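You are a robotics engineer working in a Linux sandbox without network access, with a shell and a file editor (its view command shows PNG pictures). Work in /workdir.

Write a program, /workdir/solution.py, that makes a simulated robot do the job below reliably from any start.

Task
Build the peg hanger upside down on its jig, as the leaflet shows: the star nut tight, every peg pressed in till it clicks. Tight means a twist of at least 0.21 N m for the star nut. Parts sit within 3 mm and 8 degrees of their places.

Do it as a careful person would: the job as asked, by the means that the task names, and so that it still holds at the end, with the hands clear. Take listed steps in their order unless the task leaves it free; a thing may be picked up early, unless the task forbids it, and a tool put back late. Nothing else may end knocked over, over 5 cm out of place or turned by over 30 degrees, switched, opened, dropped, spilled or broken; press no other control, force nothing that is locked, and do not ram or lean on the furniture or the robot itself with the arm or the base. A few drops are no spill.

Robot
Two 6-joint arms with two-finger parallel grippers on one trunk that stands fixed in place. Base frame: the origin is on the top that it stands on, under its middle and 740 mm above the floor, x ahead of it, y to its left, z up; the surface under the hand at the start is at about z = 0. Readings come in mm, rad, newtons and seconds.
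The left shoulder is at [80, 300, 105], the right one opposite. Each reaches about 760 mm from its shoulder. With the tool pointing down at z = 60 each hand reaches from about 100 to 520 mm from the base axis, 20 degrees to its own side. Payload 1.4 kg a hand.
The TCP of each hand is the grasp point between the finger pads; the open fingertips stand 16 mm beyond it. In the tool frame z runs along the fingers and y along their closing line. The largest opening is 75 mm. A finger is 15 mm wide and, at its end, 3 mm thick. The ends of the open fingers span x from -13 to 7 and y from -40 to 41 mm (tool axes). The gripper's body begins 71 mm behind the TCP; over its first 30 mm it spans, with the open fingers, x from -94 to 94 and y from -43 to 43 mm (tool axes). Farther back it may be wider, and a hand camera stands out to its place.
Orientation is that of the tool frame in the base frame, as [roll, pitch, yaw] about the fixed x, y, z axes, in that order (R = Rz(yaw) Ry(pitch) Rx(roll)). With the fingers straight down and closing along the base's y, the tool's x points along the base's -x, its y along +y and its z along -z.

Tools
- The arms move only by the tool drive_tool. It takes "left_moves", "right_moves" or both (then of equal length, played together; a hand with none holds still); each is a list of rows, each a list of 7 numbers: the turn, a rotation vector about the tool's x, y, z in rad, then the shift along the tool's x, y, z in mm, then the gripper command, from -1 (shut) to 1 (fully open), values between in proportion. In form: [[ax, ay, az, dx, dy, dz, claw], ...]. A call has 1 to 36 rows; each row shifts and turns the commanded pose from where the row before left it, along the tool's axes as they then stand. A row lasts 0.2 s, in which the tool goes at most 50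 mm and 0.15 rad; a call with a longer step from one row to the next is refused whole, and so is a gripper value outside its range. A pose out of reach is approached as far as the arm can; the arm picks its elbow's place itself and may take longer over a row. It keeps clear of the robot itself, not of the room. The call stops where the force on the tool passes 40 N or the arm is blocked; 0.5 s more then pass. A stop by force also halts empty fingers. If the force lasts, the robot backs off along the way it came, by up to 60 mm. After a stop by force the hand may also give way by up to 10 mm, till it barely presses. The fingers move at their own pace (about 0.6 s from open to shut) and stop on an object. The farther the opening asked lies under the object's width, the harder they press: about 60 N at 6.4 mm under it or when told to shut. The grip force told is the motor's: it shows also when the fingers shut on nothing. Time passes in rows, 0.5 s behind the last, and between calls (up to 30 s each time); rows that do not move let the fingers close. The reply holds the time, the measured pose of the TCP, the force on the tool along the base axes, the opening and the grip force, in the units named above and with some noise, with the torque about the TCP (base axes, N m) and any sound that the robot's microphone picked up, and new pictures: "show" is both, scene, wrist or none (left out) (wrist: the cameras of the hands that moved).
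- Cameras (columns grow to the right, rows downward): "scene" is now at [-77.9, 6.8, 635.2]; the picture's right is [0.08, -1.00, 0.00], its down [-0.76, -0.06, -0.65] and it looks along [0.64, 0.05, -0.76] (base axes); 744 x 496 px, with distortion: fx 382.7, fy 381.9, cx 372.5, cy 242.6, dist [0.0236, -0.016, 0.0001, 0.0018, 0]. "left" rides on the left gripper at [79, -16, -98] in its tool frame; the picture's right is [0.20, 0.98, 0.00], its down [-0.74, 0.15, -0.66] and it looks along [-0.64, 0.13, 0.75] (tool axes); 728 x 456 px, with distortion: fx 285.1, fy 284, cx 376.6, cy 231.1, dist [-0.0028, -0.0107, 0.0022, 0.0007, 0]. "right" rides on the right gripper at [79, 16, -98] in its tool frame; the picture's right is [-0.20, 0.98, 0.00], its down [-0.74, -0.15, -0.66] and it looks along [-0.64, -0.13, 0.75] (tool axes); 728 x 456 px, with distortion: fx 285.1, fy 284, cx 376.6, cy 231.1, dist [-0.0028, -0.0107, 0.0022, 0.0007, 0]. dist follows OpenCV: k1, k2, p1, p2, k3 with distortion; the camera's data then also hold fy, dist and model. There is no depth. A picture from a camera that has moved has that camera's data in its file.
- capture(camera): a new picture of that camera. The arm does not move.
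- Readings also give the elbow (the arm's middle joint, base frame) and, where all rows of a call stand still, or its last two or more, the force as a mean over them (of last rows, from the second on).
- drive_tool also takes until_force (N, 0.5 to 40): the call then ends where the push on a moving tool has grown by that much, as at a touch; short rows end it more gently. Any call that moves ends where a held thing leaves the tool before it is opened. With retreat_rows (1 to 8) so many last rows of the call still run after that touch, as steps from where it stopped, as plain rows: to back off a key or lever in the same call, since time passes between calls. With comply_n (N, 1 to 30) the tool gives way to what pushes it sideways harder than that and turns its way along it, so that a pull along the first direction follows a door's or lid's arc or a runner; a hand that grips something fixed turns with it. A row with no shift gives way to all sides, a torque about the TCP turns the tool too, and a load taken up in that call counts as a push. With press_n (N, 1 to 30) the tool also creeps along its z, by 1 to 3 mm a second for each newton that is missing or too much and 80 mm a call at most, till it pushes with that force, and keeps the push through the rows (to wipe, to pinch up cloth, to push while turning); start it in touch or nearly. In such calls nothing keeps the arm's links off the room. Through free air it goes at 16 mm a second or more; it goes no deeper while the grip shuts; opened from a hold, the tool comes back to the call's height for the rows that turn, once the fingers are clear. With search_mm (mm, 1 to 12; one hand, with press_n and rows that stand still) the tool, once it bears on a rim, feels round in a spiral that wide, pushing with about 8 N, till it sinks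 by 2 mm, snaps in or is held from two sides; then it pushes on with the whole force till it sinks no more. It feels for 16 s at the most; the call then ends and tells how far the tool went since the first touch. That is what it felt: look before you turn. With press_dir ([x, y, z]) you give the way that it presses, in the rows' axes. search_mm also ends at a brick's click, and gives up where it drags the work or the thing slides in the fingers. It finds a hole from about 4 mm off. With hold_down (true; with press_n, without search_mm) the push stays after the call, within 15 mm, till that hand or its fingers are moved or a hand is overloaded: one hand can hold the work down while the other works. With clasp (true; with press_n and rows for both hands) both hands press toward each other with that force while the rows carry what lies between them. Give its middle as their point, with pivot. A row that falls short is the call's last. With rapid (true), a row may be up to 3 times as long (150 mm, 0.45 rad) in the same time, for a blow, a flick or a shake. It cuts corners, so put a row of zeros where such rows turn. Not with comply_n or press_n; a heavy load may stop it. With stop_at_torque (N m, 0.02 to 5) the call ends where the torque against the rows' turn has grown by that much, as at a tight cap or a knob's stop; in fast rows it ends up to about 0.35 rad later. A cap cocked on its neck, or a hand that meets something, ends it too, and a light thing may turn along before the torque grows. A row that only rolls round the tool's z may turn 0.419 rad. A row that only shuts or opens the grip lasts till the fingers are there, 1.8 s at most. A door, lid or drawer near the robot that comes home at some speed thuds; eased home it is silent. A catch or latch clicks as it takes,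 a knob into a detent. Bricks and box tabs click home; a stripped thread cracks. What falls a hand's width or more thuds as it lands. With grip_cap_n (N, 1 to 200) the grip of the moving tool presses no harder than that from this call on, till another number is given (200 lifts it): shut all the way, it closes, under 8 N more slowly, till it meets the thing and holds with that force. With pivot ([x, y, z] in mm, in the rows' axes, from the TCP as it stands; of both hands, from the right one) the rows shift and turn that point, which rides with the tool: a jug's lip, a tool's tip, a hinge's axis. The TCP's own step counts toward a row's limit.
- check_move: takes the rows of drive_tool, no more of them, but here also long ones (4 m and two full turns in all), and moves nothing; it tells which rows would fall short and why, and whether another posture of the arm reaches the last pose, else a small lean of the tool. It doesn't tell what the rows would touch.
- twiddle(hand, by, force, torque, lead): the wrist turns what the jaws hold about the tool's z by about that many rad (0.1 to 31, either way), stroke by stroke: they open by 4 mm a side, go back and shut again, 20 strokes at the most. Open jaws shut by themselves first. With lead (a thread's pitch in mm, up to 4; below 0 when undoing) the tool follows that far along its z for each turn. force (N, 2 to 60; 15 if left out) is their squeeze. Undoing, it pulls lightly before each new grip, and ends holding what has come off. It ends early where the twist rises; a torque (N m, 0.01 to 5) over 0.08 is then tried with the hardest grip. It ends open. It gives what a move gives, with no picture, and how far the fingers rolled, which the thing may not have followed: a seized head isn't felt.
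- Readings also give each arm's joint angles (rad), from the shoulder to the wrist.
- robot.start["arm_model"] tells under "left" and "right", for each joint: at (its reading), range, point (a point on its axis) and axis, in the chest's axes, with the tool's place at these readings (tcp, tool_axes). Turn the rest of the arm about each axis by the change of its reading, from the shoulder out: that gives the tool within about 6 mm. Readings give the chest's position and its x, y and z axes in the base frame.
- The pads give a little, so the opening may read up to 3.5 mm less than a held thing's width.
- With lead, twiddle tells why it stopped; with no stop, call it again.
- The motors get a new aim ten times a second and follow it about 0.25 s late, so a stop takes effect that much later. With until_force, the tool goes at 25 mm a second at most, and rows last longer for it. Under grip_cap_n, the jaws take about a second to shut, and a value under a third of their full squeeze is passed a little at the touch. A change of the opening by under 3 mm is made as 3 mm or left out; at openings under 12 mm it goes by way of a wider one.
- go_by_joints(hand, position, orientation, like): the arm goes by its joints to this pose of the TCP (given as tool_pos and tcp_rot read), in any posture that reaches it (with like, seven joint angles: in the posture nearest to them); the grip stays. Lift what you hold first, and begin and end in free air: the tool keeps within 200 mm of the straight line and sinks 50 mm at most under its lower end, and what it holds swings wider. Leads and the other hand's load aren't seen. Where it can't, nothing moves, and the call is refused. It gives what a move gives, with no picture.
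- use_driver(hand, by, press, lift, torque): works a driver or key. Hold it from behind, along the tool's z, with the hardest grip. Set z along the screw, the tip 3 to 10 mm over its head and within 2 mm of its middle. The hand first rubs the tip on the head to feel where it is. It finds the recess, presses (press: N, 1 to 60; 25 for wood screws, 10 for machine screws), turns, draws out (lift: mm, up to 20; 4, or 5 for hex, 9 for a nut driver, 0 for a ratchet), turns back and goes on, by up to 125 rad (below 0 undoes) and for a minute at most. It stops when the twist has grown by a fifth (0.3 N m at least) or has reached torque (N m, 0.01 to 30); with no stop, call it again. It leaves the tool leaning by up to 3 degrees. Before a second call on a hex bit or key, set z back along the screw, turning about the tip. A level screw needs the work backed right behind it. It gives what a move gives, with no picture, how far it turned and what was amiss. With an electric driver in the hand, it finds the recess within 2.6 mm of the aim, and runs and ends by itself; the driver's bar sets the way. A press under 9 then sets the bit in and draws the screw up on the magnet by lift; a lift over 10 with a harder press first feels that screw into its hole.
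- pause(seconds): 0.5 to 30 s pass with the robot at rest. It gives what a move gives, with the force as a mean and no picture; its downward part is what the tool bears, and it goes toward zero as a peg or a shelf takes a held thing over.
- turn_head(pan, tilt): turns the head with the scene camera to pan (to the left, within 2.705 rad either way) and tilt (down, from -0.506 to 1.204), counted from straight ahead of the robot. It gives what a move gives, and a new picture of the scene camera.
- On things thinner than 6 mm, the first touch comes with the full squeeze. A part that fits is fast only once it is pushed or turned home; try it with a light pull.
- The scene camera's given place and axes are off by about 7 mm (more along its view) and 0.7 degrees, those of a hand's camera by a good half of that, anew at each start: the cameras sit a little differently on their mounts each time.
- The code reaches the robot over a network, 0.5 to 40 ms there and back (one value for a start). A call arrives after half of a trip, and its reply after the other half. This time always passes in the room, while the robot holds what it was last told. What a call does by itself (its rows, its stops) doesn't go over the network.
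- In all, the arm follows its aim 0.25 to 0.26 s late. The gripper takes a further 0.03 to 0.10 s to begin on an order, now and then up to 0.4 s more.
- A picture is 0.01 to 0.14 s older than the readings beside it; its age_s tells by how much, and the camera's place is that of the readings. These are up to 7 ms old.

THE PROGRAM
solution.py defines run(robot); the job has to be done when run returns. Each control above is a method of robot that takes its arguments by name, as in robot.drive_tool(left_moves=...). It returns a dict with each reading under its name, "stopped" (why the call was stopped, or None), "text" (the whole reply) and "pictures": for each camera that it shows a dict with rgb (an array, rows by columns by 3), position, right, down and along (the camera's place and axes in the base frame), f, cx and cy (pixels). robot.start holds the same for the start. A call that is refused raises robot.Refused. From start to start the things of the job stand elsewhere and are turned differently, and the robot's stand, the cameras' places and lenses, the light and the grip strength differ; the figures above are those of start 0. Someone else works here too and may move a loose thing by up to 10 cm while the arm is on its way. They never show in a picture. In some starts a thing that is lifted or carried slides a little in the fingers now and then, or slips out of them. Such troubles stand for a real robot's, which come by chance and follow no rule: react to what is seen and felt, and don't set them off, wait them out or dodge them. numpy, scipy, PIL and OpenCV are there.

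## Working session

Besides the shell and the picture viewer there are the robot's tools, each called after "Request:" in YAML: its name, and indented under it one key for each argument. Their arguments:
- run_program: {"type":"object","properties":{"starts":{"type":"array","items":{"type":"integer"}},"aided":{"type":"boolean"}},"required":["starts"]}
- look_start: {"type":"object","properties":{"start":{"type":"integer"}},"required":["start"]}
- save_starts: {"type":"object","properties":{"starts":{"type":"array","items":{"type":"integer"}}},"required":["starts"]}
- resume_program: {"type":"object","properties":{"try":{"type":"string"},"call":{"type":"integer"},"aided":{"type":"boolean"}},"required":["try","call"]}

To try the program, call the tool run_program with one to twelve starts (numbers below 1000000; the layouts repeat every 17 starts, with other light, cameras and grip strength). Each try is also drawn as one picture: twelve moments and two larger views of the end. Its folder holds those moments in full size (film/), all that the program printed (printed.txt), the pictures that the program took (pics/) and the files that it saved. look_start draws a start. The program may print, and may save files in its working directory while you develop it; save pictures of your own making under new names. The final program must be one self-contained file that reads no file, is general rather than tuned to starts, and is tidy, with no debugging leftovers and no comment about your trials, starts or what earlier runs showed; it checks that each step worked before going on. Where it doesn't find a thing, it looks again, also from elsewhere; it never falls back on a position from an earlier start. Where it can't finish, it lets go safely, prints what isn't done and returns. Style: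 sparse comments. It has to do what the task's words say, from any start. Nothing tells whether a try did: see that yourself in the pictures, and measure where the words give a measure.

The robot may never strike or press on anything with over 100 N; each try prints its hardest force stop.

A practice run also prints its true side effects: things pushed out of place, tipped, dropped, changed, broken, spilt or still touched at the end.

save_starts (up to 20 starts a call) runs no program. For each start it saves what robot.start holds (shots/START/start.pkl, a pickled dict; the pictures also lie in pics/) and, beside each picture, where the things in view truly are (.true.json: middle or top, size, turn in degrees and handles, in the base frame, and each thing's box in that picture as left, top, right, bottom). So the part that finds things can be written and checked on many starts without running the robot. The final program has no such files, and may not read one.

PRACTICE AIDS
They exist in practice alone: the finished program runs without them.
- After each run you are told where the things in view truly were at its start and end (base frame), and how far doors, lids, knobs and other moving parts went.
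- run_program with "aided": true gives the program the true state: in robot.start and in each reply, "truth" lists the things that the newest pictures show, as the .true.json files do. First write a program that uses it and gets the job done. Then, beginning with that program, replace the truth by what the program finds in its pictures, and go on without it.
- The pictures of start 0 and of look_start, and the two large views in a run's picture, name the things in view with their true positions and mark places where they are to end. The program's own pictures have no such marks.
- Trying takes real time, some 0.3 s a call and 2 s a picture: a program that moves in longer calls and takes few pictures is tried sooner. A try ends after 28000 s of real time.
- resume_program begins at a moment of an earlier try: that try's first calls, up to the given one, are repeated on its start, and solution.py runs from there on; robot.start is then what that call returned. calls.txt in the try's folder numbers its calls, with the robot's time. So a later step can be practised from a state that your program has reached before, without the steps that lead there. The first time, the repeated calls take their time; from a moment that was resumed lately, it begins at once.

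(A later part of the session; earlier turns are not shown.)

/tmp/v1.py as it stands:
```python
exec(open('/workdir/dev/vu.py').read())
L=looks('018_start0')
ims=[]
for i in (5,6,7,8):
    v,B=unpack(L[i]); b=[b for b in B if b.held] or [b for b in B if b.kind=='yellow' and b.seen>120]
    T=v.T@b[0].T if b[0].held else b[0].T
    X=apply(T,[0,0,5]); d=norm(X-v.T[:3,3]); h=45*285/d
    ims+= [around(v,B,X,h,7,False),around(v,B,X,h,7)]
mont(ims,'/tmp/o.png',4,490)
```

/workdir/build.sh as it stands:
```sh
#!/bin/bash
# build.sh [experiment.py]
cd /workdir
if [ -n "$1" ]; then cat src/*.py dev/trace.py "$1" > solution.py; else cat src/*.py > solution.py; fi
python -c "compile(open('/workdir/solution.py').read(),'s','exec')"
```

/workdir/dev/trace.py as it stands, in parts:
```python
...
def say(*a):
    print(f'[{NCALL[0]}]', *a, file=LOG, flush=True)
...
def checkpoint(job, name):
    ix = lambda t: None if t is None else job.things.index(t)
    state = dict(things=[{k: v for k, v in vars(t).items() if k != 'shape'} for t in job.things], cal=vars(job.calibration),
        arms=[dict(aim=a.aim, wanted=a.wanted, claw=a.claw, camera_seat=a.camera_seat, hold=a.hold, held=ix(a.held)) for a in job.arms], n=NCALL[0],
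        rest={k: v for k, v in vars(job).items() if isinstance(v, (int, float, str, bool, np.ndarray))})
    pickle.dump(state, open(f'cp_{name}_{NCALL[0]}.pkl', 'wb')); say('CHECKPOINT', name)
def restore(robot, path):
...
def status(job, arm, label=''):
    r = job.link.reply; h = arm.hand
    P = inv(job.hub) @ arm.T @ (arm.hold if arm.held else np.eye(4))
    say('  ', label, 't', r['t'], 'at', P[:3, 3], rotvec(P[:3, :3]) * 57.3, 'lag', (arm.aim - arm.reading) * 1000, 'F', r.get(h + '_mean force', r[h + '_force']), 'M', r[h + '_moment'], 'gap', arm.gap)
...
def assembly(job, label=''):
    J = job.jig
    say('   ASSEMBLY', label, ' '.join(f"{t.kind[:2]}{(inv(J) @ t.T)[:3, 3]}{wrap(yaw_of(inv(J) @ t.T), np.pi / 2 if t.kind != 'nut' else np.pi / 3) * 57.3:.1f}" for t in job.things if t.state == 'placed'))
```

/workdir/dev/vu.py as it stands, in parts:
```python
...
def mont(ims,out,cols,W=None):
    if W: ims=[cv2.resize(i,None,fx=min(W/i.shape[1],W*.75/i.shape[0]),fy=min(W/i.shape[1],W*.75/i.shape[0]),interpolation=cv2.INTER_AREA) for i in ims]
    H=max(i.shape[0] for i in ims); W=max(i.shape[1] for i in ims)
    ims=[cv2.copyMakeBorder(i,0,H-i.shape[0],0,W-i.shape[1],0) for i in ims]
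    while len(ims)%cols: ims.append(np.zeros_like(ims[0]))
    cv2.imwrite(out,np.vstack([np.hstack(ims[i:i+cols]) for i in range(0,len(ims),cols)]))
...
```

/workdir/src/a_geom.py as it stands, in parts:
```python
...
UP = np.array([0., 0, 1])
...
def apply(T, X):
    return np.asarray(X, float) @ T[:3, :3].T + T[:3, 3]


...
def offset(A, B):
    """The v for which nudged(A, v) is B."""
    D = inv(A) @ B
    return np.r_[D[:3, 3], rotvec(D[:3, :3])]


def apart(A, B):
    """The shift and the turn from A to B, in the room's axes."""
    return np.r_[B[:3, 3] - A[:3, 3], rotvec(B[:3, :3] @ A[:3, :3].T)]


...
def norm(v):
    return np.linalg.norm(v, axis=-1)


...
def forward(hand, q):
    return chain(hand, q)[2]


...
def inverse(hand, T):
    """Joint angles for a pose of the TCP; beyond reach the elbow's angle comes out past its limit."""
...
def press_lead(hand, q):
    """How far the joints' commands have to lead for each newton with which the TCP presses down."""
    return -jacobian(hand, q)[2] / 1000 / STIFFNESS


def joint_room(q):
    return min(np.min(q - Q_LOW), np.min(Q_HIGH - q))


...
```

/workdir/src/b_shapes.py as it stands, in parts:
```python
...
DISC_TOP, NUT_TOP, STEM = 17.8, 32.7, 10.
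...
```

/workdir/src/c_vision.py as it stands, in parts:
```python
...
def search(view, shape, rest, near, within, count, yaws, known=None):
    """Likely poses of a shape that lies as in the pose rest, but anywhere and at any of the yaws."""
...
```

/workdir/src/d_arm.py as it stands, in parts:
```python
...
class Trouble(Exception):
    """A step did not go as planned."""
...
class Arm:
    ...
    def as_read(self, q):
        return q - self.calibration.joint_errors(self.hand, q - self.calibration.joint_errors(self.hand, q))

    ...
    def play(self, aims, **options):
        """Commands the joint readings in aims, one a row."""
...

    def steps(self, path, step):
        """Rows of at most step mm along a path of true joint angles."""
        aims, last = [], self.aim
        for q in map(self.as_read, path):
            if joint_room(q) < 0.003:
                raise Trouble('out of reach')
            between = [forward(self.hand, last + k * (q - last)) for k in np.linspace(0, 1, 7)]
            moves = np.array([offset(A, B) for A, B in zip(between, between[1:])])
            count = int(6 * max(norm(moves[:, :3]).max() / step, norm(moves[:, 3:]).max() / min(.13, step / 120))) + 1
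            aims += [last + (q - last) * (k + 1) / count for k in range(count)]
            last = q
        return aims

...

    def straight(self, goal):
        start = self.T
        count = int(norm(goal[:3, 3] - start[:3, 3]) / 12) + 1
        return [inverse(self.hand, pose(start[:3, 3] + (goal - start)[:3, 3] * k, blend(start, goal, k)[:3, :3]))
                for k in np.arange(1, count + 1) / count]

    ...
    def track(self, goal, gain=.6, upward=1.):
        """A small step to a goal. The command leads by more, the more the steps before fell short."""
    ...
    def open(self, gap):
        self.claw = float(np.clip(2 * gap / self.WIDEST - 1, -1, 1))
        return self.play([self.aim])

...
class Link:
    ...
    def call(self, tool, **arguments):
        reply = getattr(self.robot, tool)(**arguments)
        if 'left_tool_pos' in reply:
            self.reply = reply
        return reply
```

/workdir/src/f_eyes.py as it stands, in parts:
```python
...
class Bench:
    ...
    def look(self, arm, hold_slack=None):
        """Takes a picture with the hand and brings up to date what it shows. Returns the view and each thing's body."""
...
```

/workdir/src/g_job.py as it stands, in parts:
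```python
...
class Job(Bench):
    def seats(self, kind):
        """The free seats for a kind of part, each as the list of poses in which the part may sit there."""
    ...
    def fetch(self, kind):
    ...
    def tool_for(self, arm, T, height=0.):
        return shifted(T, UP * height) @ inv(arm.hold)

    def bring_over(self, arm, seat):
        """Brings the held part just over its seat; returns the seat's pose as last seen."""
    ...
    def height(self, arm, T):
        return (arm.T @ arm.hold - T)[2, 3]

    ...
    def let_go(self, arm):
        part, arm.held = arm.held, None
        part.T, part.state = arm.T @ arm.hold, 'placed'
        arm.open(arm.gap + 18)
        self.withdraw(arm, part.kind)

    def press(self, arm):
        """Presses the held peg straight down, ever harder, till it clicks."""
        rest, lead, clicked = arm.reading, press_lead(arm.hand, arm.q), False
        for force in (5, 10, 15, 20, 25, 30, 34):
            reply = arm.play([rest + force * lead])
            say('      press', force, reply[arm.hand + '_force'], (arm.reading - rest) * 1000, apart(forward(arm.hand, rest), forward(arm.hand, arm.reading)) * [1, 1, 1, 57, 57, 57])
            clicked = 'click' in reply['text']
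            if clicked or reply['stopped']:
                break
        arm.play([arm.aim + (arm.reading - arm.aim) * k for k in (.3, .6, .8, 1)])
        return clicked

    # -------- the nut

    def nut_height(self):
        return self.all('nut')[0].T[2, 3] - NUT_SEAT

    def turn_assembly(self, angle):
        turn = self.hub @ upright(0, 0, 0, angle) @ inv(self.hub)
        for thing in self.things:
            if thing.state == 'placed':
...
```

View /tmp/o.png

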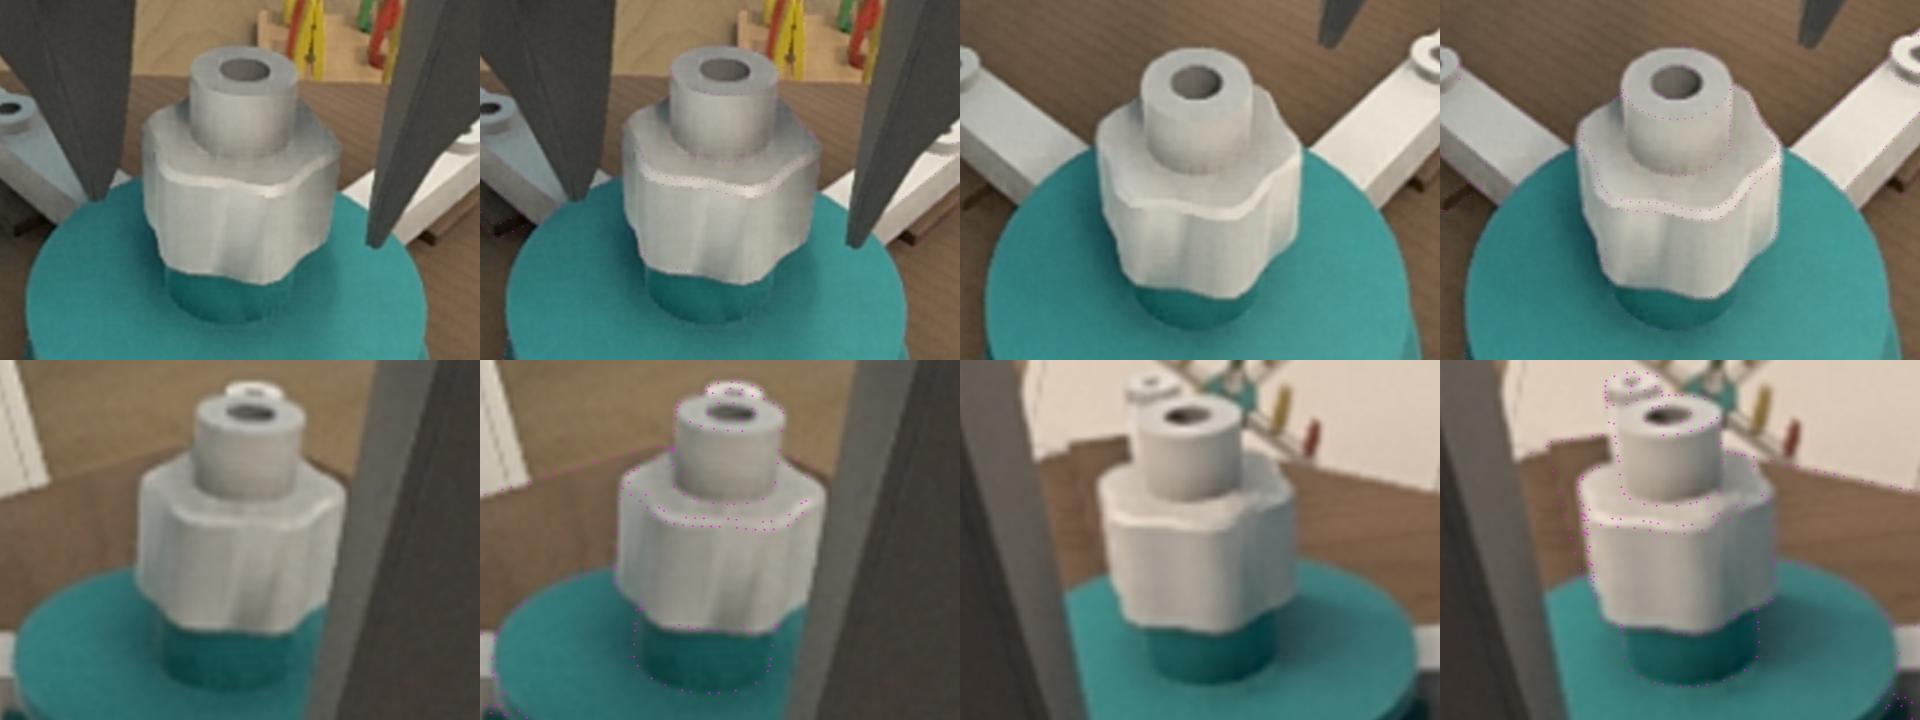

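```bash
cd /workdir && sed -i 's/for i in (5,6,7,8)/for i in (6,7,8)/' /tmp/v1.py && python /tmp/v1.py; cat > dev/e8.py <<'E'
def experiment(robot):
    job = restore(robot, '018_start0/cp_held_607.pkl'); arm = job.arms[1]
    seat = min(job.seats('yellow'), key=lambda s: norm(s[0][:2, 3] - [259, 115]))
    for n, kind in enumerate(('yellow', 'yellow', 'yellow')):
        if n: arm, grasp, seat = job.fetch(kind)
        part = arm.held
        T = job.bring_over(arm, seat); status(job, arm, 'over')
        point = apply(arm.hold, UP * -STEM)
        for depth, gain in ((.5, .5), (3, .2), (5.5, 0)):
            arm.track(job.tool_for(arm, T, STEM - depth), gain, upward=0)
        say('dab', job.height(arm, T))
        job.look(arm)
        say('click', job.press(arm), job.height(arm, T)); status(job, arm, 'pressed')
        job.look(arm)
        job.let_go(arm); job.look(arm); assembly(job)
        say('placed', offset(T, part.T) * [1, 1, 1, 57, 57, 57])
    checkpoint(job, 'three')
E
./build.sh dev/e8.py
```

```text
(no output)
```

View /tmp/o.png

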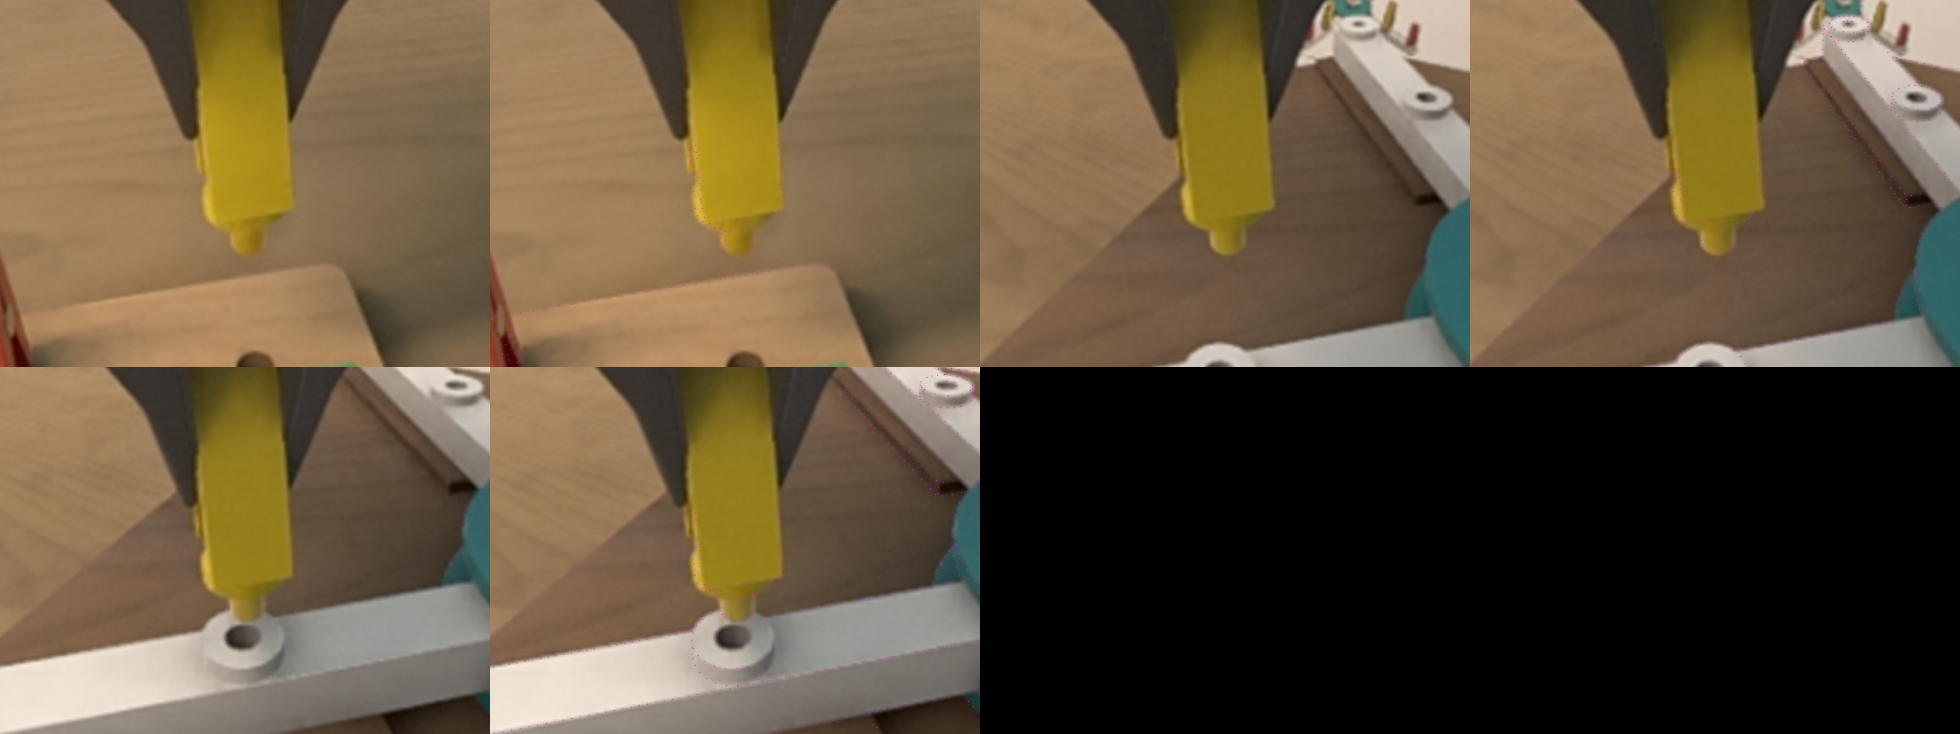

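Request:
resume_program:
  try: "018_start0"
  call: 607

```text
start 0: the program ran to its end; ended at 838 s after 104 calls; force stops 0; side effects: hanger yellow2 is still touched; picture: runs/019_start0/film.png
truly, at the start (base frame, mm): hanger arm middle [262.0, 235.0, 9.0], turned 8.0 degrees; hanger arm middle [332.0, 318.0, 9.0], turned 25.0 degrees; hanger arm middle [323.0, 397.0, 9.0], turned -178.0 degrees; hanger arm middle [254.0, 465.0, 9.0], turned -10.0 degrees; lock disc middle [459.0, 315.0, 9.0], turned -89.0 degrees; large yellow peg middle [167.0, -239.0, 43.0], turned -92.0 degrees; small red peg middle [169.0, -187.0, 34.0], turned -92.0 degrees; large yellow peg middle [221.0, -189.0, 43.0], turned -92.0 degrees; small red peg middle [165.0, -290.0, 34.0], turned -92.0 degrees; large yellow peg middle [273.0, -191.0, 43.0], turned -92.0 degrees; small red peg middle [219.0, -241.0, 34.0], turned -92.0 degrees; large yellow peg middle [269.0, -295.0, 43.0], turned -92.0 degrees; small red peg middle [271.0, -243.0, 34.0], turned -92.0 degrees; star nut middle [405.0, -138.0, 17.0], turned -66.0 degrees; green peg middle [217.0, -293.0, 39.0], turned -92.0 degrees; peg stand middle [219.0, -241.0, 8.0], turned -92.0 degrees
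truly, at the end (base frame, mm): hanger arm middle [383.0, 112.0, 102.0], turned 44.0 degrees; hanger arm middle [383.0, -13.0, 102.0], turned -45.0 degrees; hanger arm middle [259.0, 114.0, 102.0], turned 133.0 degrees; hanger arm middle [257.0, -13.0, 102.0], turned -135.0 degrees; lock disc middle [321.0, 50.0, 116.0], turned -79.0 degrees; large yellow peg middle [167.0, -239.0, 43.0], turned -92.0 degrees; small red peg middle [169.0, -187.0, 34.0], turned -92.0 degrees; large yellow peg middle [384.0, -13.0, 139.0], turned -46.0 degrees; small red peg middle [165.0, -291.0, 34.0], turned -92.0 degrees; large yellow peg middle [386.0, 113.0, 139.0], turned -136.0 degrees; small red peg middle [219.0, -241.0, 34.0], turned -92.0 degrees; large yellow peg middle [258.0, 115.0, 139.0], turned -47.0 degrees; small red peg middle [271.0, -243.0, 34.0], turned -92.0 degrees; star nut middle [320.0, 50.0, 141.0], turned -129.0 degrees; green peg middle [217.0, -293.0, 39.0], turned -92.0 degrees; hanger hub middle [320.0, 50.0, 72.0], turned -45.0 degrees
Traceback (most recent call last):
  File "solution.py", line 1826, in run
    experiment(robot)
    ~~~~~~~~~~^^^^^^^
  File "solution.py", line 1847, in experiment
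    say('click', job.press(arm), job.height(arm, T)); status(job, arm, 'pressed')
                 ~~~~~~~~~^^^^^
  File "solution.py", line 1599, in press
    arm.play([arm.aim + (arm.reading - arm.aim) * k for k in (.3, .6, .8, 1)])
    ~~~~~~~~^^^^^^^^^^^^^^^^^^^^^^^^^^^^^^^^^^^^^^^^^^^^^^^^^^^^^^^^^^^^^^^^^^
  File "solution.py", line 886, in play
    reply = self.link.call('drive_tool', **{self.hand + '_moves': rows}, **options)
  File "solution.py", line 1769, in _traced
    r = _call(self, tool, **kw); NCALL[0] += 1
  File "solution.py", line 975, in call
    reply = getattr(self.robot, tool)(**arguments)
Refused: row 1 steps farther than a row can; nothing moved
```

```bash
cd /workdir && egrep -v "track miss|look#" runs/019_start0/trace.txt | cut -c1-230 | head -80
```

```text
[610]       hold moved (tool axes) [ 0.1 -0.0  0.1] [-0.3  0.3 -0.4] part at [  0.9  86.9 156.2] [ -0.6  -0.2 -91.1]
[615]       hold moved (tool axes) [ 0.0 -0.0 -0.1] [0.2 0.0 0.1] part at [  2.4  88.6 125.0] [ -0.4   0.0 -92.4]
[622]    settle False miss [-0.4 -0.3 -1.1] lag [-0.7 -3.2  0.3 -3.9  0.9 -2.6]
[622]    over t 758.0 at [  1.8  89.8 123.4] [ -0.1   0.0 -92.1] lag [-0.7 -3.2  0.3 -3.9  0.9 -2.6] F [3.8, 9.7, 4.4] M [-0.12, 0.03, -0.03] gap 13.0
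[625] dab 7.990975938443626
[626]       hold moved (tool axes) [ 0.1 -0.0 -0.0] [0.0 0.2 0.1] part at [  2.7  89.7 119.8] [  0.1   0.0 -92.7]
[627]       press 5 [4.4, 9.3, 9.1] [ 0.3  1.2  3.3 -0.2 -0.1  0.9] [-0.3 -0.4 -1.5 -0.2  0.1  0.1]
[628]       press 10 [3.4, 4.2, 11.6] [ 1.3  2.7  9.6 -3.5 -3.4  1.2] [-0.3 -0.7 -3.8 -0.5  0.0  0.1]
[629]       press 15 [-1.3, -2.3, 10.1] [ 3.4  5.2 12.1 -1.6 -4.7  1.0] [-1.3 -1.1 -5.7 -0.9  0.1  0.1]
[630]       press 20 [-0.9, -4.5, 14.0] [ 2.9  9.6 10.3  5.2 -6.9 -0.8] [-1.3 -2.3 -7.4 -1.4  0.3 -0.0]
[631]     drive_tool None ['heard: snap']
[631]       press 25 [-0.2, -1.3, 19.1] [-0.5 19.3 15.6  6.5 -4.6  1.0] [ -0.6  -3.7 -13.2  -2.3   0.8  -0.1]
[632]       press 30 [-1.4, -2.8, 19.7] [ 1.7 28.4 20.6  5.5 -5.2  2.0] [ -1.5  -3.7 -18.5  -3.0   1.0   0.1]
[633]       press 34 [-0.5, -1.2, 26.6] [ 2.5 29.4 21.1  6.3 -5.7  0.9] [ -1.9  -3.8 -19.1  -3.1   1.1   0.1]
[634] click False -0.845807108110975
[634]    pressed t 767.3 at [  2.9  88.2 110.7] [ -1.0   0.4 -92.9] lag [ 4.6 14.7 11.2 12.8 -3.0  2.6] F [-4.1, -9.3, -3.8] M [0.2, -0.15, 0.03] gap 13.0
[635]       hold moved (tool axes) [ 0.1 -0.0  0.1] [0.1 0.5 0.1] part at [  3.1  89.5 111.1] [ -1.3   0.8 -93.3]
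[638]    ASSEMBLY  hu[0.0 0.0 0.0]1.0 ye[  1.6  89.8 111.2]0.8 ba[-0.1 26.5 93.9]-1.5 ba[  0.5 -26.8  93.8]0.8 ba[26.9  0.1 94.0]-0.3 di[  1.4  -0.8 107.4]-34.9 nu[  0.2  -0.4 125.8]6.9 ba[-26.1  -0.0  94.0]0.9
[638] placed [-0.2 -0.6 -0.5 -1.6 -0.3  2.5]
[638] PICK right yellow [ 231.9 -188.7   15.2] lean 20 at [ 0.0  3.0 31.4] heading -90 real 80
[647]    settle True miss [-0.5 -0.6 -0.9] lag [ -2.0   0.5   7.0 -12.9   3.5   1.3]
[648]    shut 13.0 60.3
[651]       hold moved (tool axes) [ 0.2 -0.6 -0.5] [-0.3 -0.9 -0.5] part at [-243.1  -92.9   60.0] [-0.4 -0.2 43.3]
[653]       hold moved (tool axes) [ 0.1  0.1 -0.2] [-0.3 -0.5 -0.1] part at [ -2.0 -93.5 158.1] [-0.7 -0.3 89.9]
[658]       hold moved (tool axes) [ 0.1 -0.0 -0.1] [ 0.1 -0.0 -0.2] part at [ -0.3 -89.4 124.7] [-0.4 -0.1 90.3]
[660]    settle True miss [ 0.0 -0.1 -0.5] lag [ 0.0 -9.1  8.2 -7.6  2.4 -0.7]
[660]    over t 793.4 at [ -0.5 -89.7 123.9] [-0.1 -0.3 89.9] lag [ 0.0 -9.1  8.2 -7.6  2.4 -0.7] F [2.6, 2.6, 1.7] M [-0.07, 0.0, -0.01] gap 13.0
[663] dab 8.225995306666661
[664]       hold moved (tool axes) [-0.1  0.0 -0.0] [-0.1 -0.2 -0.1] part at [ -0.3 -89.4 120.1] [-0.5 -0.6 90.2]
[665]       press 5 [4.7, 3.0, 5.6] [ 2.0  5.2 -6.3  6.9 -3.9 -1.8] [-0.4 -0.0 -0.6 -0.4  0.1 -0.1]
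[666]       press 10 [-5.3, -5.9, 3.2] [-2.1  9.3  1.2  2.4 -3.1 -0.6] [ 0.6 -1.3 -4.2 -0.6  0.5 -0.2]
[667]       press 15 [4.5, 2.9, 14.1] [ 1.0 11.6  2.9  1.3 -4.3 -0.7] [-0.1 -0.4 -5.6 -0.8  0.5 -0.1]
[668]     drive_tool None ['heard: snap']
[668]       press 20 [3.4, 2.5, 17.2] [ 3.3 21.7  3.0  6.9 -6.3 -0.7] [-1.3 -0.6 -9.9 -1.4  1.1  0.0]
[669]       press 25 [-1.9, -1.8, 18.2] [-0.4 24.1  2.5 10.2 -4.9  2.0] [ -0.8  -2.1 -10.8  -1.6   1.4   0.0]
[670]       press 30 [1.7, 1.4, 26.0] [ 1.9 21.1 14.3  7.1 -8.2 -1.1] [ -2.4  -2.7 -12.7  -1.9   1.6  -0.1]
[671]       press 34 [-4.4, -2.7, 23.5] [-0.2 30.5 17.3  6.9 -6.3  1.2] [ -2.1  -3.4 -17.3  -2.3   2.1  -0.0]
[672] click False 0.21660314631846234
[672]    pressed t 802.3 at [ -0.4 -89.8 111.6] [ 0.2  0.3 90.1] lag [-1.3 15.5  9.0 12.5 -1.7  2.8] F [-1.5, -0.3, 1.0] M [-0.02, -0.07, 0.01] gap 13.0
[673]       hold moved (tool axes) [0.2 0.0 0.1] [ 0.1  0.8 -0.1] part at [ -0.6 -89.4 111.6] [ 0.8  0.9 90.1]
[676]    ASSEMBLY  hu[ 0.2  0.2 -0.1]0.8 ye[  1.6  89.8 111.2]0.8 ye[  0.8 -89.0 111.9]2.1 ba[-0.1 26.8 93.9]-1.2 ba[  0.4 -26.0  93.9]0.8 ba[26.5  0.5 93.9]-0.2 di[  1.2  -0.1 107.5]-34.7 nu[  0.5   0.3 125.8]7.1 ba[-26.6  -0.9  
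[676] placed [0.7 0.5 0.5 1.9 0.4 1.2]
[676] PICK right yellow [ 282.9 -190.4   16.6] lean 35 at [-4.3  0.0 30.4] heading 0 real 144
[685]    settle True miss [ 0.2 -0.0  0.4] lag [ -5.0   6.1  11.4 -17.9   9.3   2.4]
[686]    shut 15.8 59.6
[689]       hold moved (tool axes) [0.4 0.0 0.5] [-0.2 -0.5 -0.3] part at [-208.9 -135.2   61.1] [ 1.3 -1.2 43.5]
[691]       hold moved (tool axes) [ 0.1 -0.1  0.2] [0.3 0.1 0.4] part at [ 88.1  -0.8 156.8] [-0.3  0.3 -0.9]
[696]       hold moved (tool axes) [-0.3  0.2  0.3] [-0.3 -0.5  0.6] part at [ 89.7  -0.1 124.6] [ 0.2 -0.2 -1.0]
[699]    settle True miss [ 0.5 -0.3  0.5] lag [ 1.8  1.3 -7.2  0.6 -6.4  5.7]
[699]    over t 829.8 at [ 89.5  -1.0 125.1] [ 0.1 -0.2 -1.0] lag [ 1.8  1.3 -7.2  0.6 -6.4  5.7] F [1.2, 3.9, 1.8] M [-0.06, 0.05, -0.09] gap 15.4
[702] dab 8.569799334997995
[703]       hold moved (tool axes) [-0.2  0.3  0.1] [-0.4 -0.6  0.5] part at [ 90.4  -0.6 120.3] [ 0.3 -0.9 -0.8]
[704]       press 5 [6.8, 8.6, 8.7] [  0.2  11.2 -13.1  14.1  -0.3  -0.2] [-0.4 -0.4 -2.5 -0.5  0.4 -0.0]
[705]       press 10 [-4.9, -7.4, 3.8] [ 3.6  9.7  4.4  5.3 -2.2 -0.2] [-2.1 -0.2 -6.8 -0.9  0.6  0.1]
[706]     drive_tool None ['heard: snap']
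[706]       press 15 [4.6, 3.4, 13.9] [ 3.2 21.0 -0.6 17.2 -3.0  0.7] [ -2.7  -1.6 -11.8  -1.8   1.2   0.1]
[707]       press 20 [-2.8, -4.5, 12.6] [ 1.7 22.3  1.9 18.6 -4.7 -0.0] [ -2.3  -2.8 -13.4  -2.1   1.3  -0.0]
[708]       press 25 [2.6, 2.8, 23.2] [ 3.7 21.7 10.5 19.8 -6.2  0.2] [ -4.0  -3.7 -16.0  -2.5   1.6   0.0]
[709]       press 30 [3.5, 4.1, 25.0] [-1.3 18.6 33.3  4.7 -1.7  3.5] [ -2.8  -5.4 -20.7  -2.7   1.9   0.0]
[710]       press 34 [-4.8, -6.5, 23.6] [ 0.9 27.8 23.5 15.6 -3.3  1.8] [ -3.9  -5.2 -22.9  -3.1   2.2   0.0]
[710] Traceback (most recent call last):
  File "solution.py", line 1826, in run
    experiment(robot)
    ~~~~~~~~~~^^^^^^^
  File "solution.py", line 1847, in experiment
    say('click', job.press(arm), job.height(arm, T)); status(job, arm, 'pressed')
                 ~~~~~~~~~^^^^^
  File "solution.py", line 1599, in press
    arm.play([arm.aim + (arm.reading - arm.aim) * k for k in (.3, .6, .8, 1)])
    ~~~~~~~~^^^^^^^^^^^^^^^^^^^^^^^^^^^^^^^^^^^^^^^^^^^^^^^^^^^^^^^^^^^^^^^^^^
  File "solution.py", line 886, in play
    reply = self.link.call('drive_tool', **{self.hand + '_moves': rows}, **options)
  File "solution.py", line 1769, in _traced
    r = _call(self, tool, **kw); NCALL[0] += 1
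  File "solution.py", line 975, in call
    reply = getattr(self.robot, tool)(**arguments)
           ~~~~~~~~~~~~^^
```

```bash
cd /workdir && python - <<'E'
s=open('src/g_job.py').read()
a=s.index('    def press(self, arm):'); b=s.index('    # -------- the nut')
s=s[:a]+'''    def press(self, arm, T):
        """Presses the held peg straight down, ever harder, till it snaps in."""
        def resting():
            return arm.as_read(inverse(arm.hand, self.tool_for(arm, T, max(self.height(arm, T), 0))))
        snapped = False
        for force in (4, 7, 10, 13, 16, 19, 22, 25, 28, 31, 34):
            reply = arm.play(arm.rows_to([resting() + force * press_lead(arm.hand, arm.q)], 20))
            say('      press', force, reply[arm.hand + '_force'], apart(T, arm.T @ arm.hold) * [1, 1, 1, 57, 57, 57])
            snapped = bool(re.search('heard:.*(snap|click)', reply['text']))
            if DEBUG: DEBUG(force)
            if snapped or reply['stopped']:
                break
        arm.play(arm.rows_to([resting()], 8))
        return snapped

'''+s[b:]
open('src/g_job.py','w').write(s)
s=open('src/d_arm.py').read()
old=s[s.index('    def steps(self, path, step):'):s.index('    def straight(self')]
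new='''    def rows_to(self, path, step):
        """Rows of at most step mm along a path of joint readings."""
        aims, last = [], self.aim
        for q in path:
            between = [forward(self.hand, last + k * (q - last)) for k in np.linspace(0, 1, 7)]
            moves = np.array([offset(A, B) for A, B in zip(between, between[1:])])
            count = int(6 * max(norm(moves[:, :3]).max() / step, norm(moves[:, 3:]).max() / min(.13, step / 120))) + 1
            aims += [last + (q - last) * (k + 1) / count for k in range(count)]
            last = q
        return aims

    def follow(self, path, step=35., **options):
        if any(q is None or joint_room(self.as_read(q)) < 0.003 for q in path):
            raise Trouble(f'out of the {self.hand} arm\\'s reach')
        reply = self.play(self.rows_to(map(self.as_read, path), step), **options)
        if reply['stopped'] or 'out of reach' in reply['text']:
            raise Trouble(f'the {self.hand} arm was stopped on its way')
        return reply

'''
open('src/d_arm.py','w').write(s.replace(old,new))
E
cat > dev/e8.py <<'E'
DEBUG = None
def experiment(robot):
    global DEBUG
    job = restore(robot, '018_start0/cp_held_607.pkl'); arm = job.arms[1]
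    job.link.call('turn_head', pan=.2, tilt=.95)
    def pics(force):
        job.link.call('capture', camera=arm.hand); job.link.call('capture', camera='scene')
    seat = min(job.seats('yellow'), key=lambda s: norm(s[0][:2, 3] - [259, 115]))
    for n, kind in enumerate(('yellow', 'yellow', 'yellow', 'yellow', 'red')):
        DEBUG = pics if n in (0, 4) else None
        if n: arm, grasp, seat = job.fetch(kind)
        part = arm.held
        T = job.bring_over(arm, seat); status(job, arm, 'over')
        point = apply(arm.hold, UP * -STEM)
        for depth, gain in ((.5, .5), (3, .2), (5.5, 0)):
            arm.track(job.tool_for(arm, T, STEM - depth), gain, upward=0)
        say('dab', job.height(arm, T))
        say('click', job.press(arm, T), job.height(arm, T)); status(job, arm, 'pressed')
        job.let_go(arm); job.look(arm); assembly(job)
        say('placed', offset(T, part.T) * [1, 1, 1, 57, 57, 57])
    checkpoint(job, 'five')
E
./build.sh dev/e8.py
```

```text
(no output)
```

Request:
resume_program:
  try: "018_start0"
  call: 607

```text
start 0: the program ran to its end; ended at 934 s after 217 calls; force stops 0; side effects: none; picture: runs/020_start0/film.png
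truly, at the start (base frame, mm): hanger arm middle [262.0, 235.0, 9.0], turned 8.0 degrees; hanger arm middle [332.0, 318.0, 9.0], turned 25.0 degrees; hanger arm middle [323.0, 397.0, 9.0], turned -178.0 degrees; hanger arm middle [254.0, 465.0, 9.0], turned -10.0 degrees; lock disc middle [459.0, 315.0, 9.0], turned -89.0 degrees; large yellow peg middle [167.0, -239.0, 43.0], turned -92.0 degrees; small red peg middle [169.0, -187.0, 34.0], turned -92.0 degrees; large yellow peg middle [221.0, -189.0, 43.0], turned -92.0 degrees; small red peg middle [165.0, -290.0, 34.0], turned -92.0 degrees; large yellow peg middle [273.0, -191.0, 43.0], turned -92.0 degrees; small red peg middle [219.0, -241.0, 34.0], turned -92.0 degrees; large yellow peg middle [269.0, -295.0, 43.0], turned -92.0 degrees; small red peg middle [271.0, -243.0, 34.0], turned -92.0 degrees; star nut middle [405.0, -138.0, 17.0], turned -66.0 degrees; green peg middle [217.0, -293.0, 39.0], turned -92.0 degrees; peg stand middle [219.0, -241.0, 8.0], turned -92.0 degrees
truly, at the end (base frame, mm): hanger arm middle [384.0, 113.0, 102.0], turned 45.0 degrees; hanger arm middle [384.0, -12.0, 102.0], turned -45.0 degrees; hanger arm middle [259.0, 114.0, 102.0], turned 134.0 degrees; hanger arm middle [259.0, -13.0, 102.0], turned -134.0 degrees; lock disc middle [322.0, 50.0, 116.0], turned -78.0 degrees; large yellow peg middle [260.0, -4.0, 147.0], turned -135.0 degrees; small red peg middle [169.0, -187.0, 34.0], turned -93.0 degrees; large yellow peg middle [385.0, -13.0, 139.0], turned -45.0 degrees; large yellow peg middle [360.0, 88.0, 117.0], turned -145.0 degrees; large yellow peg middle [258.0, 114.0, 139.0], turned -46.0 degrees; star nut middle [321.0, 50.0, 141.0], turned -129.0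 degrees; hanger hub middle [321.0, 50.0, 72.0], turned -44.0 degrees; leaflet middle [650.0, 118.0, 133.0], turned -91.0 degrees; peg stand middle [219.0, -242.0, 8.0], turned -93.0 degrees
```

```bash
cd /workdir && egrep -v "track miss|look#|hold moved" runs/020_start0/trace.txt | cut -c1-170 | head -120; ls runs/020_start0/pics | head -60 | tr '\n' ' '
```

```text
[618]    settle True miss [ 0.2  0.0 -0.2] lag [  1.2  -6.8   5.7 -11.1  -5.0   0.4]
[618]    over t 755.4 at [  2.5  89.5 124.3] [  0.1   0.2 -92.4] lag [  1.2  -6.8   5.7 -11.1  -5.0   0.4] F [0.8, 1.6, 1.1] M [-0.03, 0.03, -0.01] gap 13.0
[621] dab 8.28060215357317
[622]       press 4 [1.2, 2.5, 4.2] [ 0.2  0.3  7.4  0.2  0.0 -0.0]
[625]       press 7 [1.3, 5.7, 10.5] [-0.7  0.2  5.8 -0.0  0.2  0.0]
[628]       press 10 [-1.4, -4.1, 5.2] [-1.0 -0.1  3.5 -0.4  0.3  0.2]
[631]       press 13 [2.6, 2.4, 15.5] [-0.6 -0.4  2.3 -0.1  0.1  0.1]
[634]       press 16 [-2.2, -5.6, 11.2] [-0.6 -2.2  0.7 -0.5  0.3 -0.1]
[637]     drive_tool None ['heard: snap']
[637]       press 19 [1.3, -0.3, 17.3] [-2.6 -1.7 -3.5 -0.9  0.3  0.2]
[640] click True -0.3892112646168471
[640]    pressed t 765.1 at [  2.5  90.5 111.2] [  0.3  -0.1 -92.3] lag [-1.5  1.6 -4.6  5.2  0.5  3.0] F [-2.2, -3.8, -1.7] M [0.08, 0.01, 0.02] gap 13.0
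[643]    ASSEMBLY  hu[ 0.3 -0.2  0.1]-0.1 ye[  2.4  89.8 111.7]0.9 ba[ 0.4 26.3 94.0]-2.1 ba[  0.4 -27.0  93.8]-0.1 ba[26.9 -0.4 94.1]-1.1 di[  1.5  -0.9 107.5]-34.9 nu[ 
[643] placed [-0.2  0.2 -0.0 -0.4 -0.3  2.7]
[643] PICK right yellow [ 231.9 -188.6   15.2] lean 20 at [ 0.0  3.0 31.4] heading -90 real 51
[654]    settle True miss [-0.4 -0.2 -0.8] lag [-0.6  6.5 -5.4 -3.2 -2.5 -1.2]
[655]    shut 13.0 60.3
[667]    settle True miss [-0.4 -0.3  0.4] lag [-0.8 -1.7  3.5 -6.2 -0.4 -1.7]
[667]    over t 792.3 at [ -0.8 -89.5 124.8] [-0.1 -0.0 90.1] lag [-0.8 -1.7  3.5 -6.2 -0.4 -1.7] F [-5.8, -4.9, -2.5] M [0.07, -0.06, -0.04] gap 13.0
[670] dab 8.549228255850082
[671]       press 4 [-5.2, -5.2, -1.3] [ 0.1  0.3  7.3 -0.2  0.1  0.1]
[672]       press 7 [-5.6, -4.1, 2.0] [-0.3  0.4  4.9 -0.3  0.2  0.1]
[673]       press 10 [2.5, 3.0, 12.9] [-0.5  0.6  3.5 -0.4  0.2  0.1]
[674]       press 13 [2.0, 1.8, 14.0] [-0.4 -0.1  2.9 -0.2 -0.0  0.0]
[675]     drive_tool None ['heard: snap']
[675]       press 16 [-3.9, -4.6, 10.0] [-1.6  0.4 -1.7 -0.6  0.4  0.3]
[676] click True 0.08987413183655235
[676]    pressed t 800.2 at [ -0.0 -89.0 111.5] [-0.3 -0.2 90.2] lag [-2.4 -0.4  0.8  0.4  1.9  0.6] F [-4.9, -4.7, -2.5] M [-0.04, -0.05, 0.02] gap 13.0
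[679]    ASSEMBLY  hu[ 0.5 -0.3  0.0]-0.1 ye[  2.4  89.8 111.7]0.9 ye[  0.3 -89.7 112.0]1.9 ba[ 0.3 26.4 94.0]-1.8 ba[  0.5 -26.6  93.9]0.2 ba[26.8 -0.3 94.0]-0.8 di[  1.
[679] placed [ 0.4 -0.3  0.6  1.4  0.4  1.8]
[679] PICK right yellow [ 283.2 -190.7   16.6] lean 35 at [-4.3  0.0 30.4] heading 0 real 101
[688]    settle True miss [ 0.1  0.2 -0.4] lag [-2.2  1.8  3.4 -3.8  5.1 -4.3]
[689]    shut 15.9 60.9
[701]    settle True miss [-0.3 -0.3 -0.7] lag [ -0.2  -2.0 -11.6   6.2  -3.3  -1.9]
[701]    over t 827.5 at [ 88.8  -0.7 124.0] [ 0.0 -0.1 -0.9] lag [ -0.2  -2.0 -11.6   6.2  -3.3  -1.9] F [2.7, 3.4, 1.2] M [0.01, 0.03, 0.05] gap 15.8
[704] dab 9.296135891705049
[705]       press 4 [3.5, 4.9, 6.9] [ 0.1  0.7  8.5  0.2 -0.1  0.1]
[706]       press 7 [-6.2, -6.0, 1.7] [-1.1  1.1  7.3 -0.1 -0.0  0.2]
[707]       press 10 [-1.4, -3.7, 6.7] [-0.9 -0.2  6.8 -0.3  0.2  0.3]
[708]       press 13 [-4.5, -5.7, 9.2] [-3.0  0.2  5.6 -0.4  0.3  0.3]
[709]       press 16 [2.4, 3.4, 18.1] [-3.5  0.0  5.4 -0.3  0.2  0.4]
[710]       press 19 [-3.5, -4.5, 14.6] [-2.9 -1.4  4.1 -0.6  0.4  0.2]
[711]       press 22 [0.1, 1.0, 22.7] [-3.9 -2.4  1.6 -0.8  0.6  0.2]
[712]       press 25 [0.0, 1.8, 25.2] [-3.5 -3.5 -3.4 -1.2  1.0  0.2]
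[713]       press 28 [1.8, 2.1, 29.8] [-4.1 -3.2 -4.7 -1.3  1.1  0.2]
[714]       press 31 [-3.2, -3.4, 29.0] [-4.7 -3.0 -5.5 -1.2  1.0  0.2]
[715]       press 34 [3.1, 4.1, 36.2] [-3.6 -4.4 -6.1 -1.3  0.9  0.1]
[716] click False 8.945590979165246
[716]    pressed t 844.4 at [ 90.4   0.4 120.6] [ 0.4 -1.2 -0.8] lag [ 1.2 15.0  2.6  3.5 -7.4  1.5] F [-2.3, -3.0, -0.1] M [-0.1, 0.05, -0.02] gap 15.8
[719]    ASSEMBLY  hu[ 0.5 -0.3  0.0]-0.1 ye[  2.4  89.8 111.7]0.9 ye[ 91.0  -0.2 120.6]-0.9 ye[  0.3 -89.7 112.0]1.9 ba[ 0.3 26.4 94.0]-1.8 ba[  0.3 -26.6  93.7]-0.3 ba[
[719] placed [ 1.1  1.0  8.9  0.6 -1.1  0.1]
[719] PICK right yellow [ 177.5 -238.2   15.7] lean 15 at [-2.5  0.0 31.6] heading 0 real 174
[728]    settle True miss [ 0.4 -0.0  0.4] lag [ 8.1 -1.4  3.8 -3.9  0.8 -7.2]
[729]    shut 15.9 61.2
[741]    settle True miss [-0.3 -0.0 -0.8] lag [ 4.5 -2.1 -5.2 -0.2 -8.0  4.4]
[741]    over t 869.9 at [-89.6   0.7 123.7] [-0.1  0.2 -0.2] lag [ 4.5 -2.1 -5.2 -0.2 -8.0  4.4] F [-1.2, -2.4, -1.6] M [0.02, 0.01, -0.03] gap 15.6
[744] dab 8.319440623988129
[745]       press 4 [1.1, 1.5, 5.7] [ 0.6 -0.0  8.1  0.0 -0.1 -0.1]
[746]       press 7 [-1.1, -1.1, 5.4] [0.4 0.1 7.7 0.0 0.1 0.1]
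[747]       press 10 [0.8, 1.5, 11.4] [ 0.5 -0.2  7.5  0.0  0.1 -0.0]
[748]       press 13 [1.7, 1.5, 16.7] [-0.5  0.2  7.1  0.0  0.2  0.2]
[749]       press 16 [-3.6, -3.2, 12.2] [-0.1 -0.4  6.9 -0.1  0.2  0.1]
[750]       press 19 [0.6, 0.1, 19.4] [-0.1 -0.4  6.7 -0.3  0.2  0.1]
[751]       press 22 [0.8, 1.7, 21.4] [-0.4 -1.2  5.9 -0.3  0.2  0.1]
[752]       press 25 [0.0, -0.7, 24.5] [-1.4 -1.1  4.9 -0.4  0.4  0.2]
[753]       press 28 [-0.6, -0.8, 25.9] [-0.9 -1.7  1.3 -0.8  0.6  0.2]
[754]       press 31 [-1.2, -1.2, 30.2] [-1.7 -1.4  1.1 -0.5  0.4  0.4]
[755]       press 34 [-1.5, -1.4, 31.9] [-1.3 -2.1  0.6 -0.4  0.3  0.1]
[756] click False 8.278549704476532
[756]    pressed t 883.2 at [-88.8   0.5 119.7] [ 0.0 -1.0  0.1] lag [ 0.6 15.8  9.4 -5.5 -1.2 -2.4] F [-2.6, -3.5, 0.8] M [-0.04, -0.02, 0.05] gap 15.6
[759]    ASSEMBLY  hu[ 0.3 -0.3  0.1]-0.8 ye[  1.6  89.9 111.8]3.7 ye[-88.3  -0.2 119.9]0.4 ye[ 91.0  -0.2 120.6]-0.9 ye[  0.0 -89.4 112.0]-0.6 ba[ 0.1 26.3 94.0]-1.2 ba[
[759] placed [ 0.6 -0.0  8.3  0.3 -1.1  0.1]
[759] PICK right red [ 281.9 -241.8   13.8] lean 25 at [ 0.0  3.4 24.5] heading -90 real 244
[768]    settle True miss [-0.6 -0.5  0.2] lag [ 5.8 10.2 -3.5 -1.2 -7.4 -4.0]
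[769]    shut 11.1 59.5
[784]    settle True miss [-0.0 -0.1 -0.1] lag [ -0.8   9.8 -16.3   8.7   1.2  -4.9]
[784]    over t 914.4 at [  3.2 149.6 124.7] [ 0.0  0.0 88.5] lag [ -0.8   9.8 -16.3   8.7   1.2  -4.9] F [-1.5, -3.1, -2.2] M [0.04, -0.03, 0.03] gap 10.9
[787] dab 8.580087137377689
[788]       press 4 [1.8, 6.7, 6.8] [-0.2 -0.4  8.3 -0.0  0.0  0.1]
[791]       press 7 [-0.8, -3.4, 5.2] [-0.3 -0.7  7.4 -0.1  0.2  0.1]
[794]       press 10 [2.0, 6.4, 13.8] [-0.3 -0.9  7.5  0.0  0.1  0.2]
[797]       press 13 [1.3, 2.9, 13.6] [-1.2 -0.7  6.7 -0.1  0.2  0.3]
[800]       press 16 [-4.1, -9.4, 10.2] [-1.1 -1.7  5.7 -0.4  0.2  0.2]
[803]       press 19 [0.6, 1.5, 20.3] [-1.5 -1.3  5.4 -0.3  0.1  0.2]
[806]       press 22 [0.3, 0.8, 22.1] [-1.5 -3.1  3.3 -0.8  0.2  0.3]
[809]       press 25 [0.0, 0.9, 26.6] [-2.0 -3.4  2.7 -0.6  0.2  0.3]
[812]       press 28 [0.1, 0.4, 28.2] [-2.2 -3.9 -2.1 -1.2  0.4  0.4]
[815]       press 31 [-0.1, 2.6, 31.5] [-3.2 -3.8 -2.9 -0.9  0.3  0.4]
[818]       press 34 [-3.3, -10.6, 27.1] [-3.1 -4.4 -3.5 -1.2  0.4  0.4]
[821] click False 8.540411947986328
[821]    pressed t 930.2 at [  2.8 150.2 120.3] [-0.1 -1.5 88.4] lag [ 0.8 21.1 -5.1  3.9 -5.9  1.2] F [1.1, 5.0, 5.3] M [-0.14, 0.01, 0.0] gap 10.9
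[824]    ASSEMBLY  hu[ 0.3 -0.1  0.2]0.3 ye[  0.5  90.3 113.1]-0.5 ye[-88.3  -0.2 119.9]0.4 ye[ 91.0  -0.2 120.6]-0.9 ye[  0.0 -89.4 112.0]-0.6 re[  2.1 149.8 120.6]-1.3 
[824] placed [ 0.6  0.5  8.5 -0.9 -0.8  0.0]
[824] CHECKPOINT five
[824] real 350
665_right.json 665_right.png 667_scene.json 667_scene.png 669_right.json 669_right.png 674_right.json 674_right.png 681_right.json 681_right.png 682_scene.json 682_scene.png 684_right.json 684_right.png 685_scene.json 685_scene.png 687_right.json 687_right.png 688_scene.json 688_scene.png 690_right.json 690_right.png 691_scene.json 691_scene.png 693_right.json 693_right.png 694_scene.json 694_scene.png 696_right.json 696_right.png 697_scene.json 697_scene.png 701_right.json 701_right.png 704_right.json 704_right.png 706_right.json 706_right.png 716_right.json 716_right.png 718_right.json 718_right.png 723_right.json 723_right.png 738_right.json 738_right.png 741_right.json 741_right.png 743_right.json 743_right.png 751_right.json 751_right.png 753_right.json 753_right.png 758_right.json 758_right.png 779_right.json 779_right.png 782_right.json 782_right.png 
```

```bash
cd /workdir && ls runs/020_start0/pics/*.png | tail -26 | xargs -n1 basename | tr '\n' ' '; cat > /tmp/v3.py <<'E'
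exec(open('/workdir/dev/vu.py').read())
R=sorted(glob.glob('runs/020_start0/pics/*_right.png')); S=sorted(glob.glob('runs/020_start0/pics/*_scene.png'))
ims=[]
def crop(f,box,rot=False,sc=4):
    im=cv2.imread(f)
    if rot: im=im[::-1,::-1]
    return cv2.resize(im[box[1]:box[3],box[0]:box[2]],None,fx=sc,fy=sc,interpolation=cv2.INTER_CUBIC)
for i in (-12,-7,-2): ims.append(crop(R[i],(230,130,470,310),True))
for i in (-11,-6,-1): ims.append(crop(S[i],(230,110,510,320)))
mont(ims,'/tmp/o.png',3,650)
E
python /tmp/v3.py
```

```text
833_right.png 835_right.png 840_right.png 850_right.png 851_scene.png 853_right.png 854_scene.png 856_right.png 857_scene.png 859_right.png 860_scene.png 862_right.png 863_scene.png 865_right.png 866_scene.png 868_right.png 869_scene.png 871_right.png 872_scene.png 874_right.png 875_scene.png 877_right.png 878_scene.png 880_right.png 881_scene.png 885_right.png 
```

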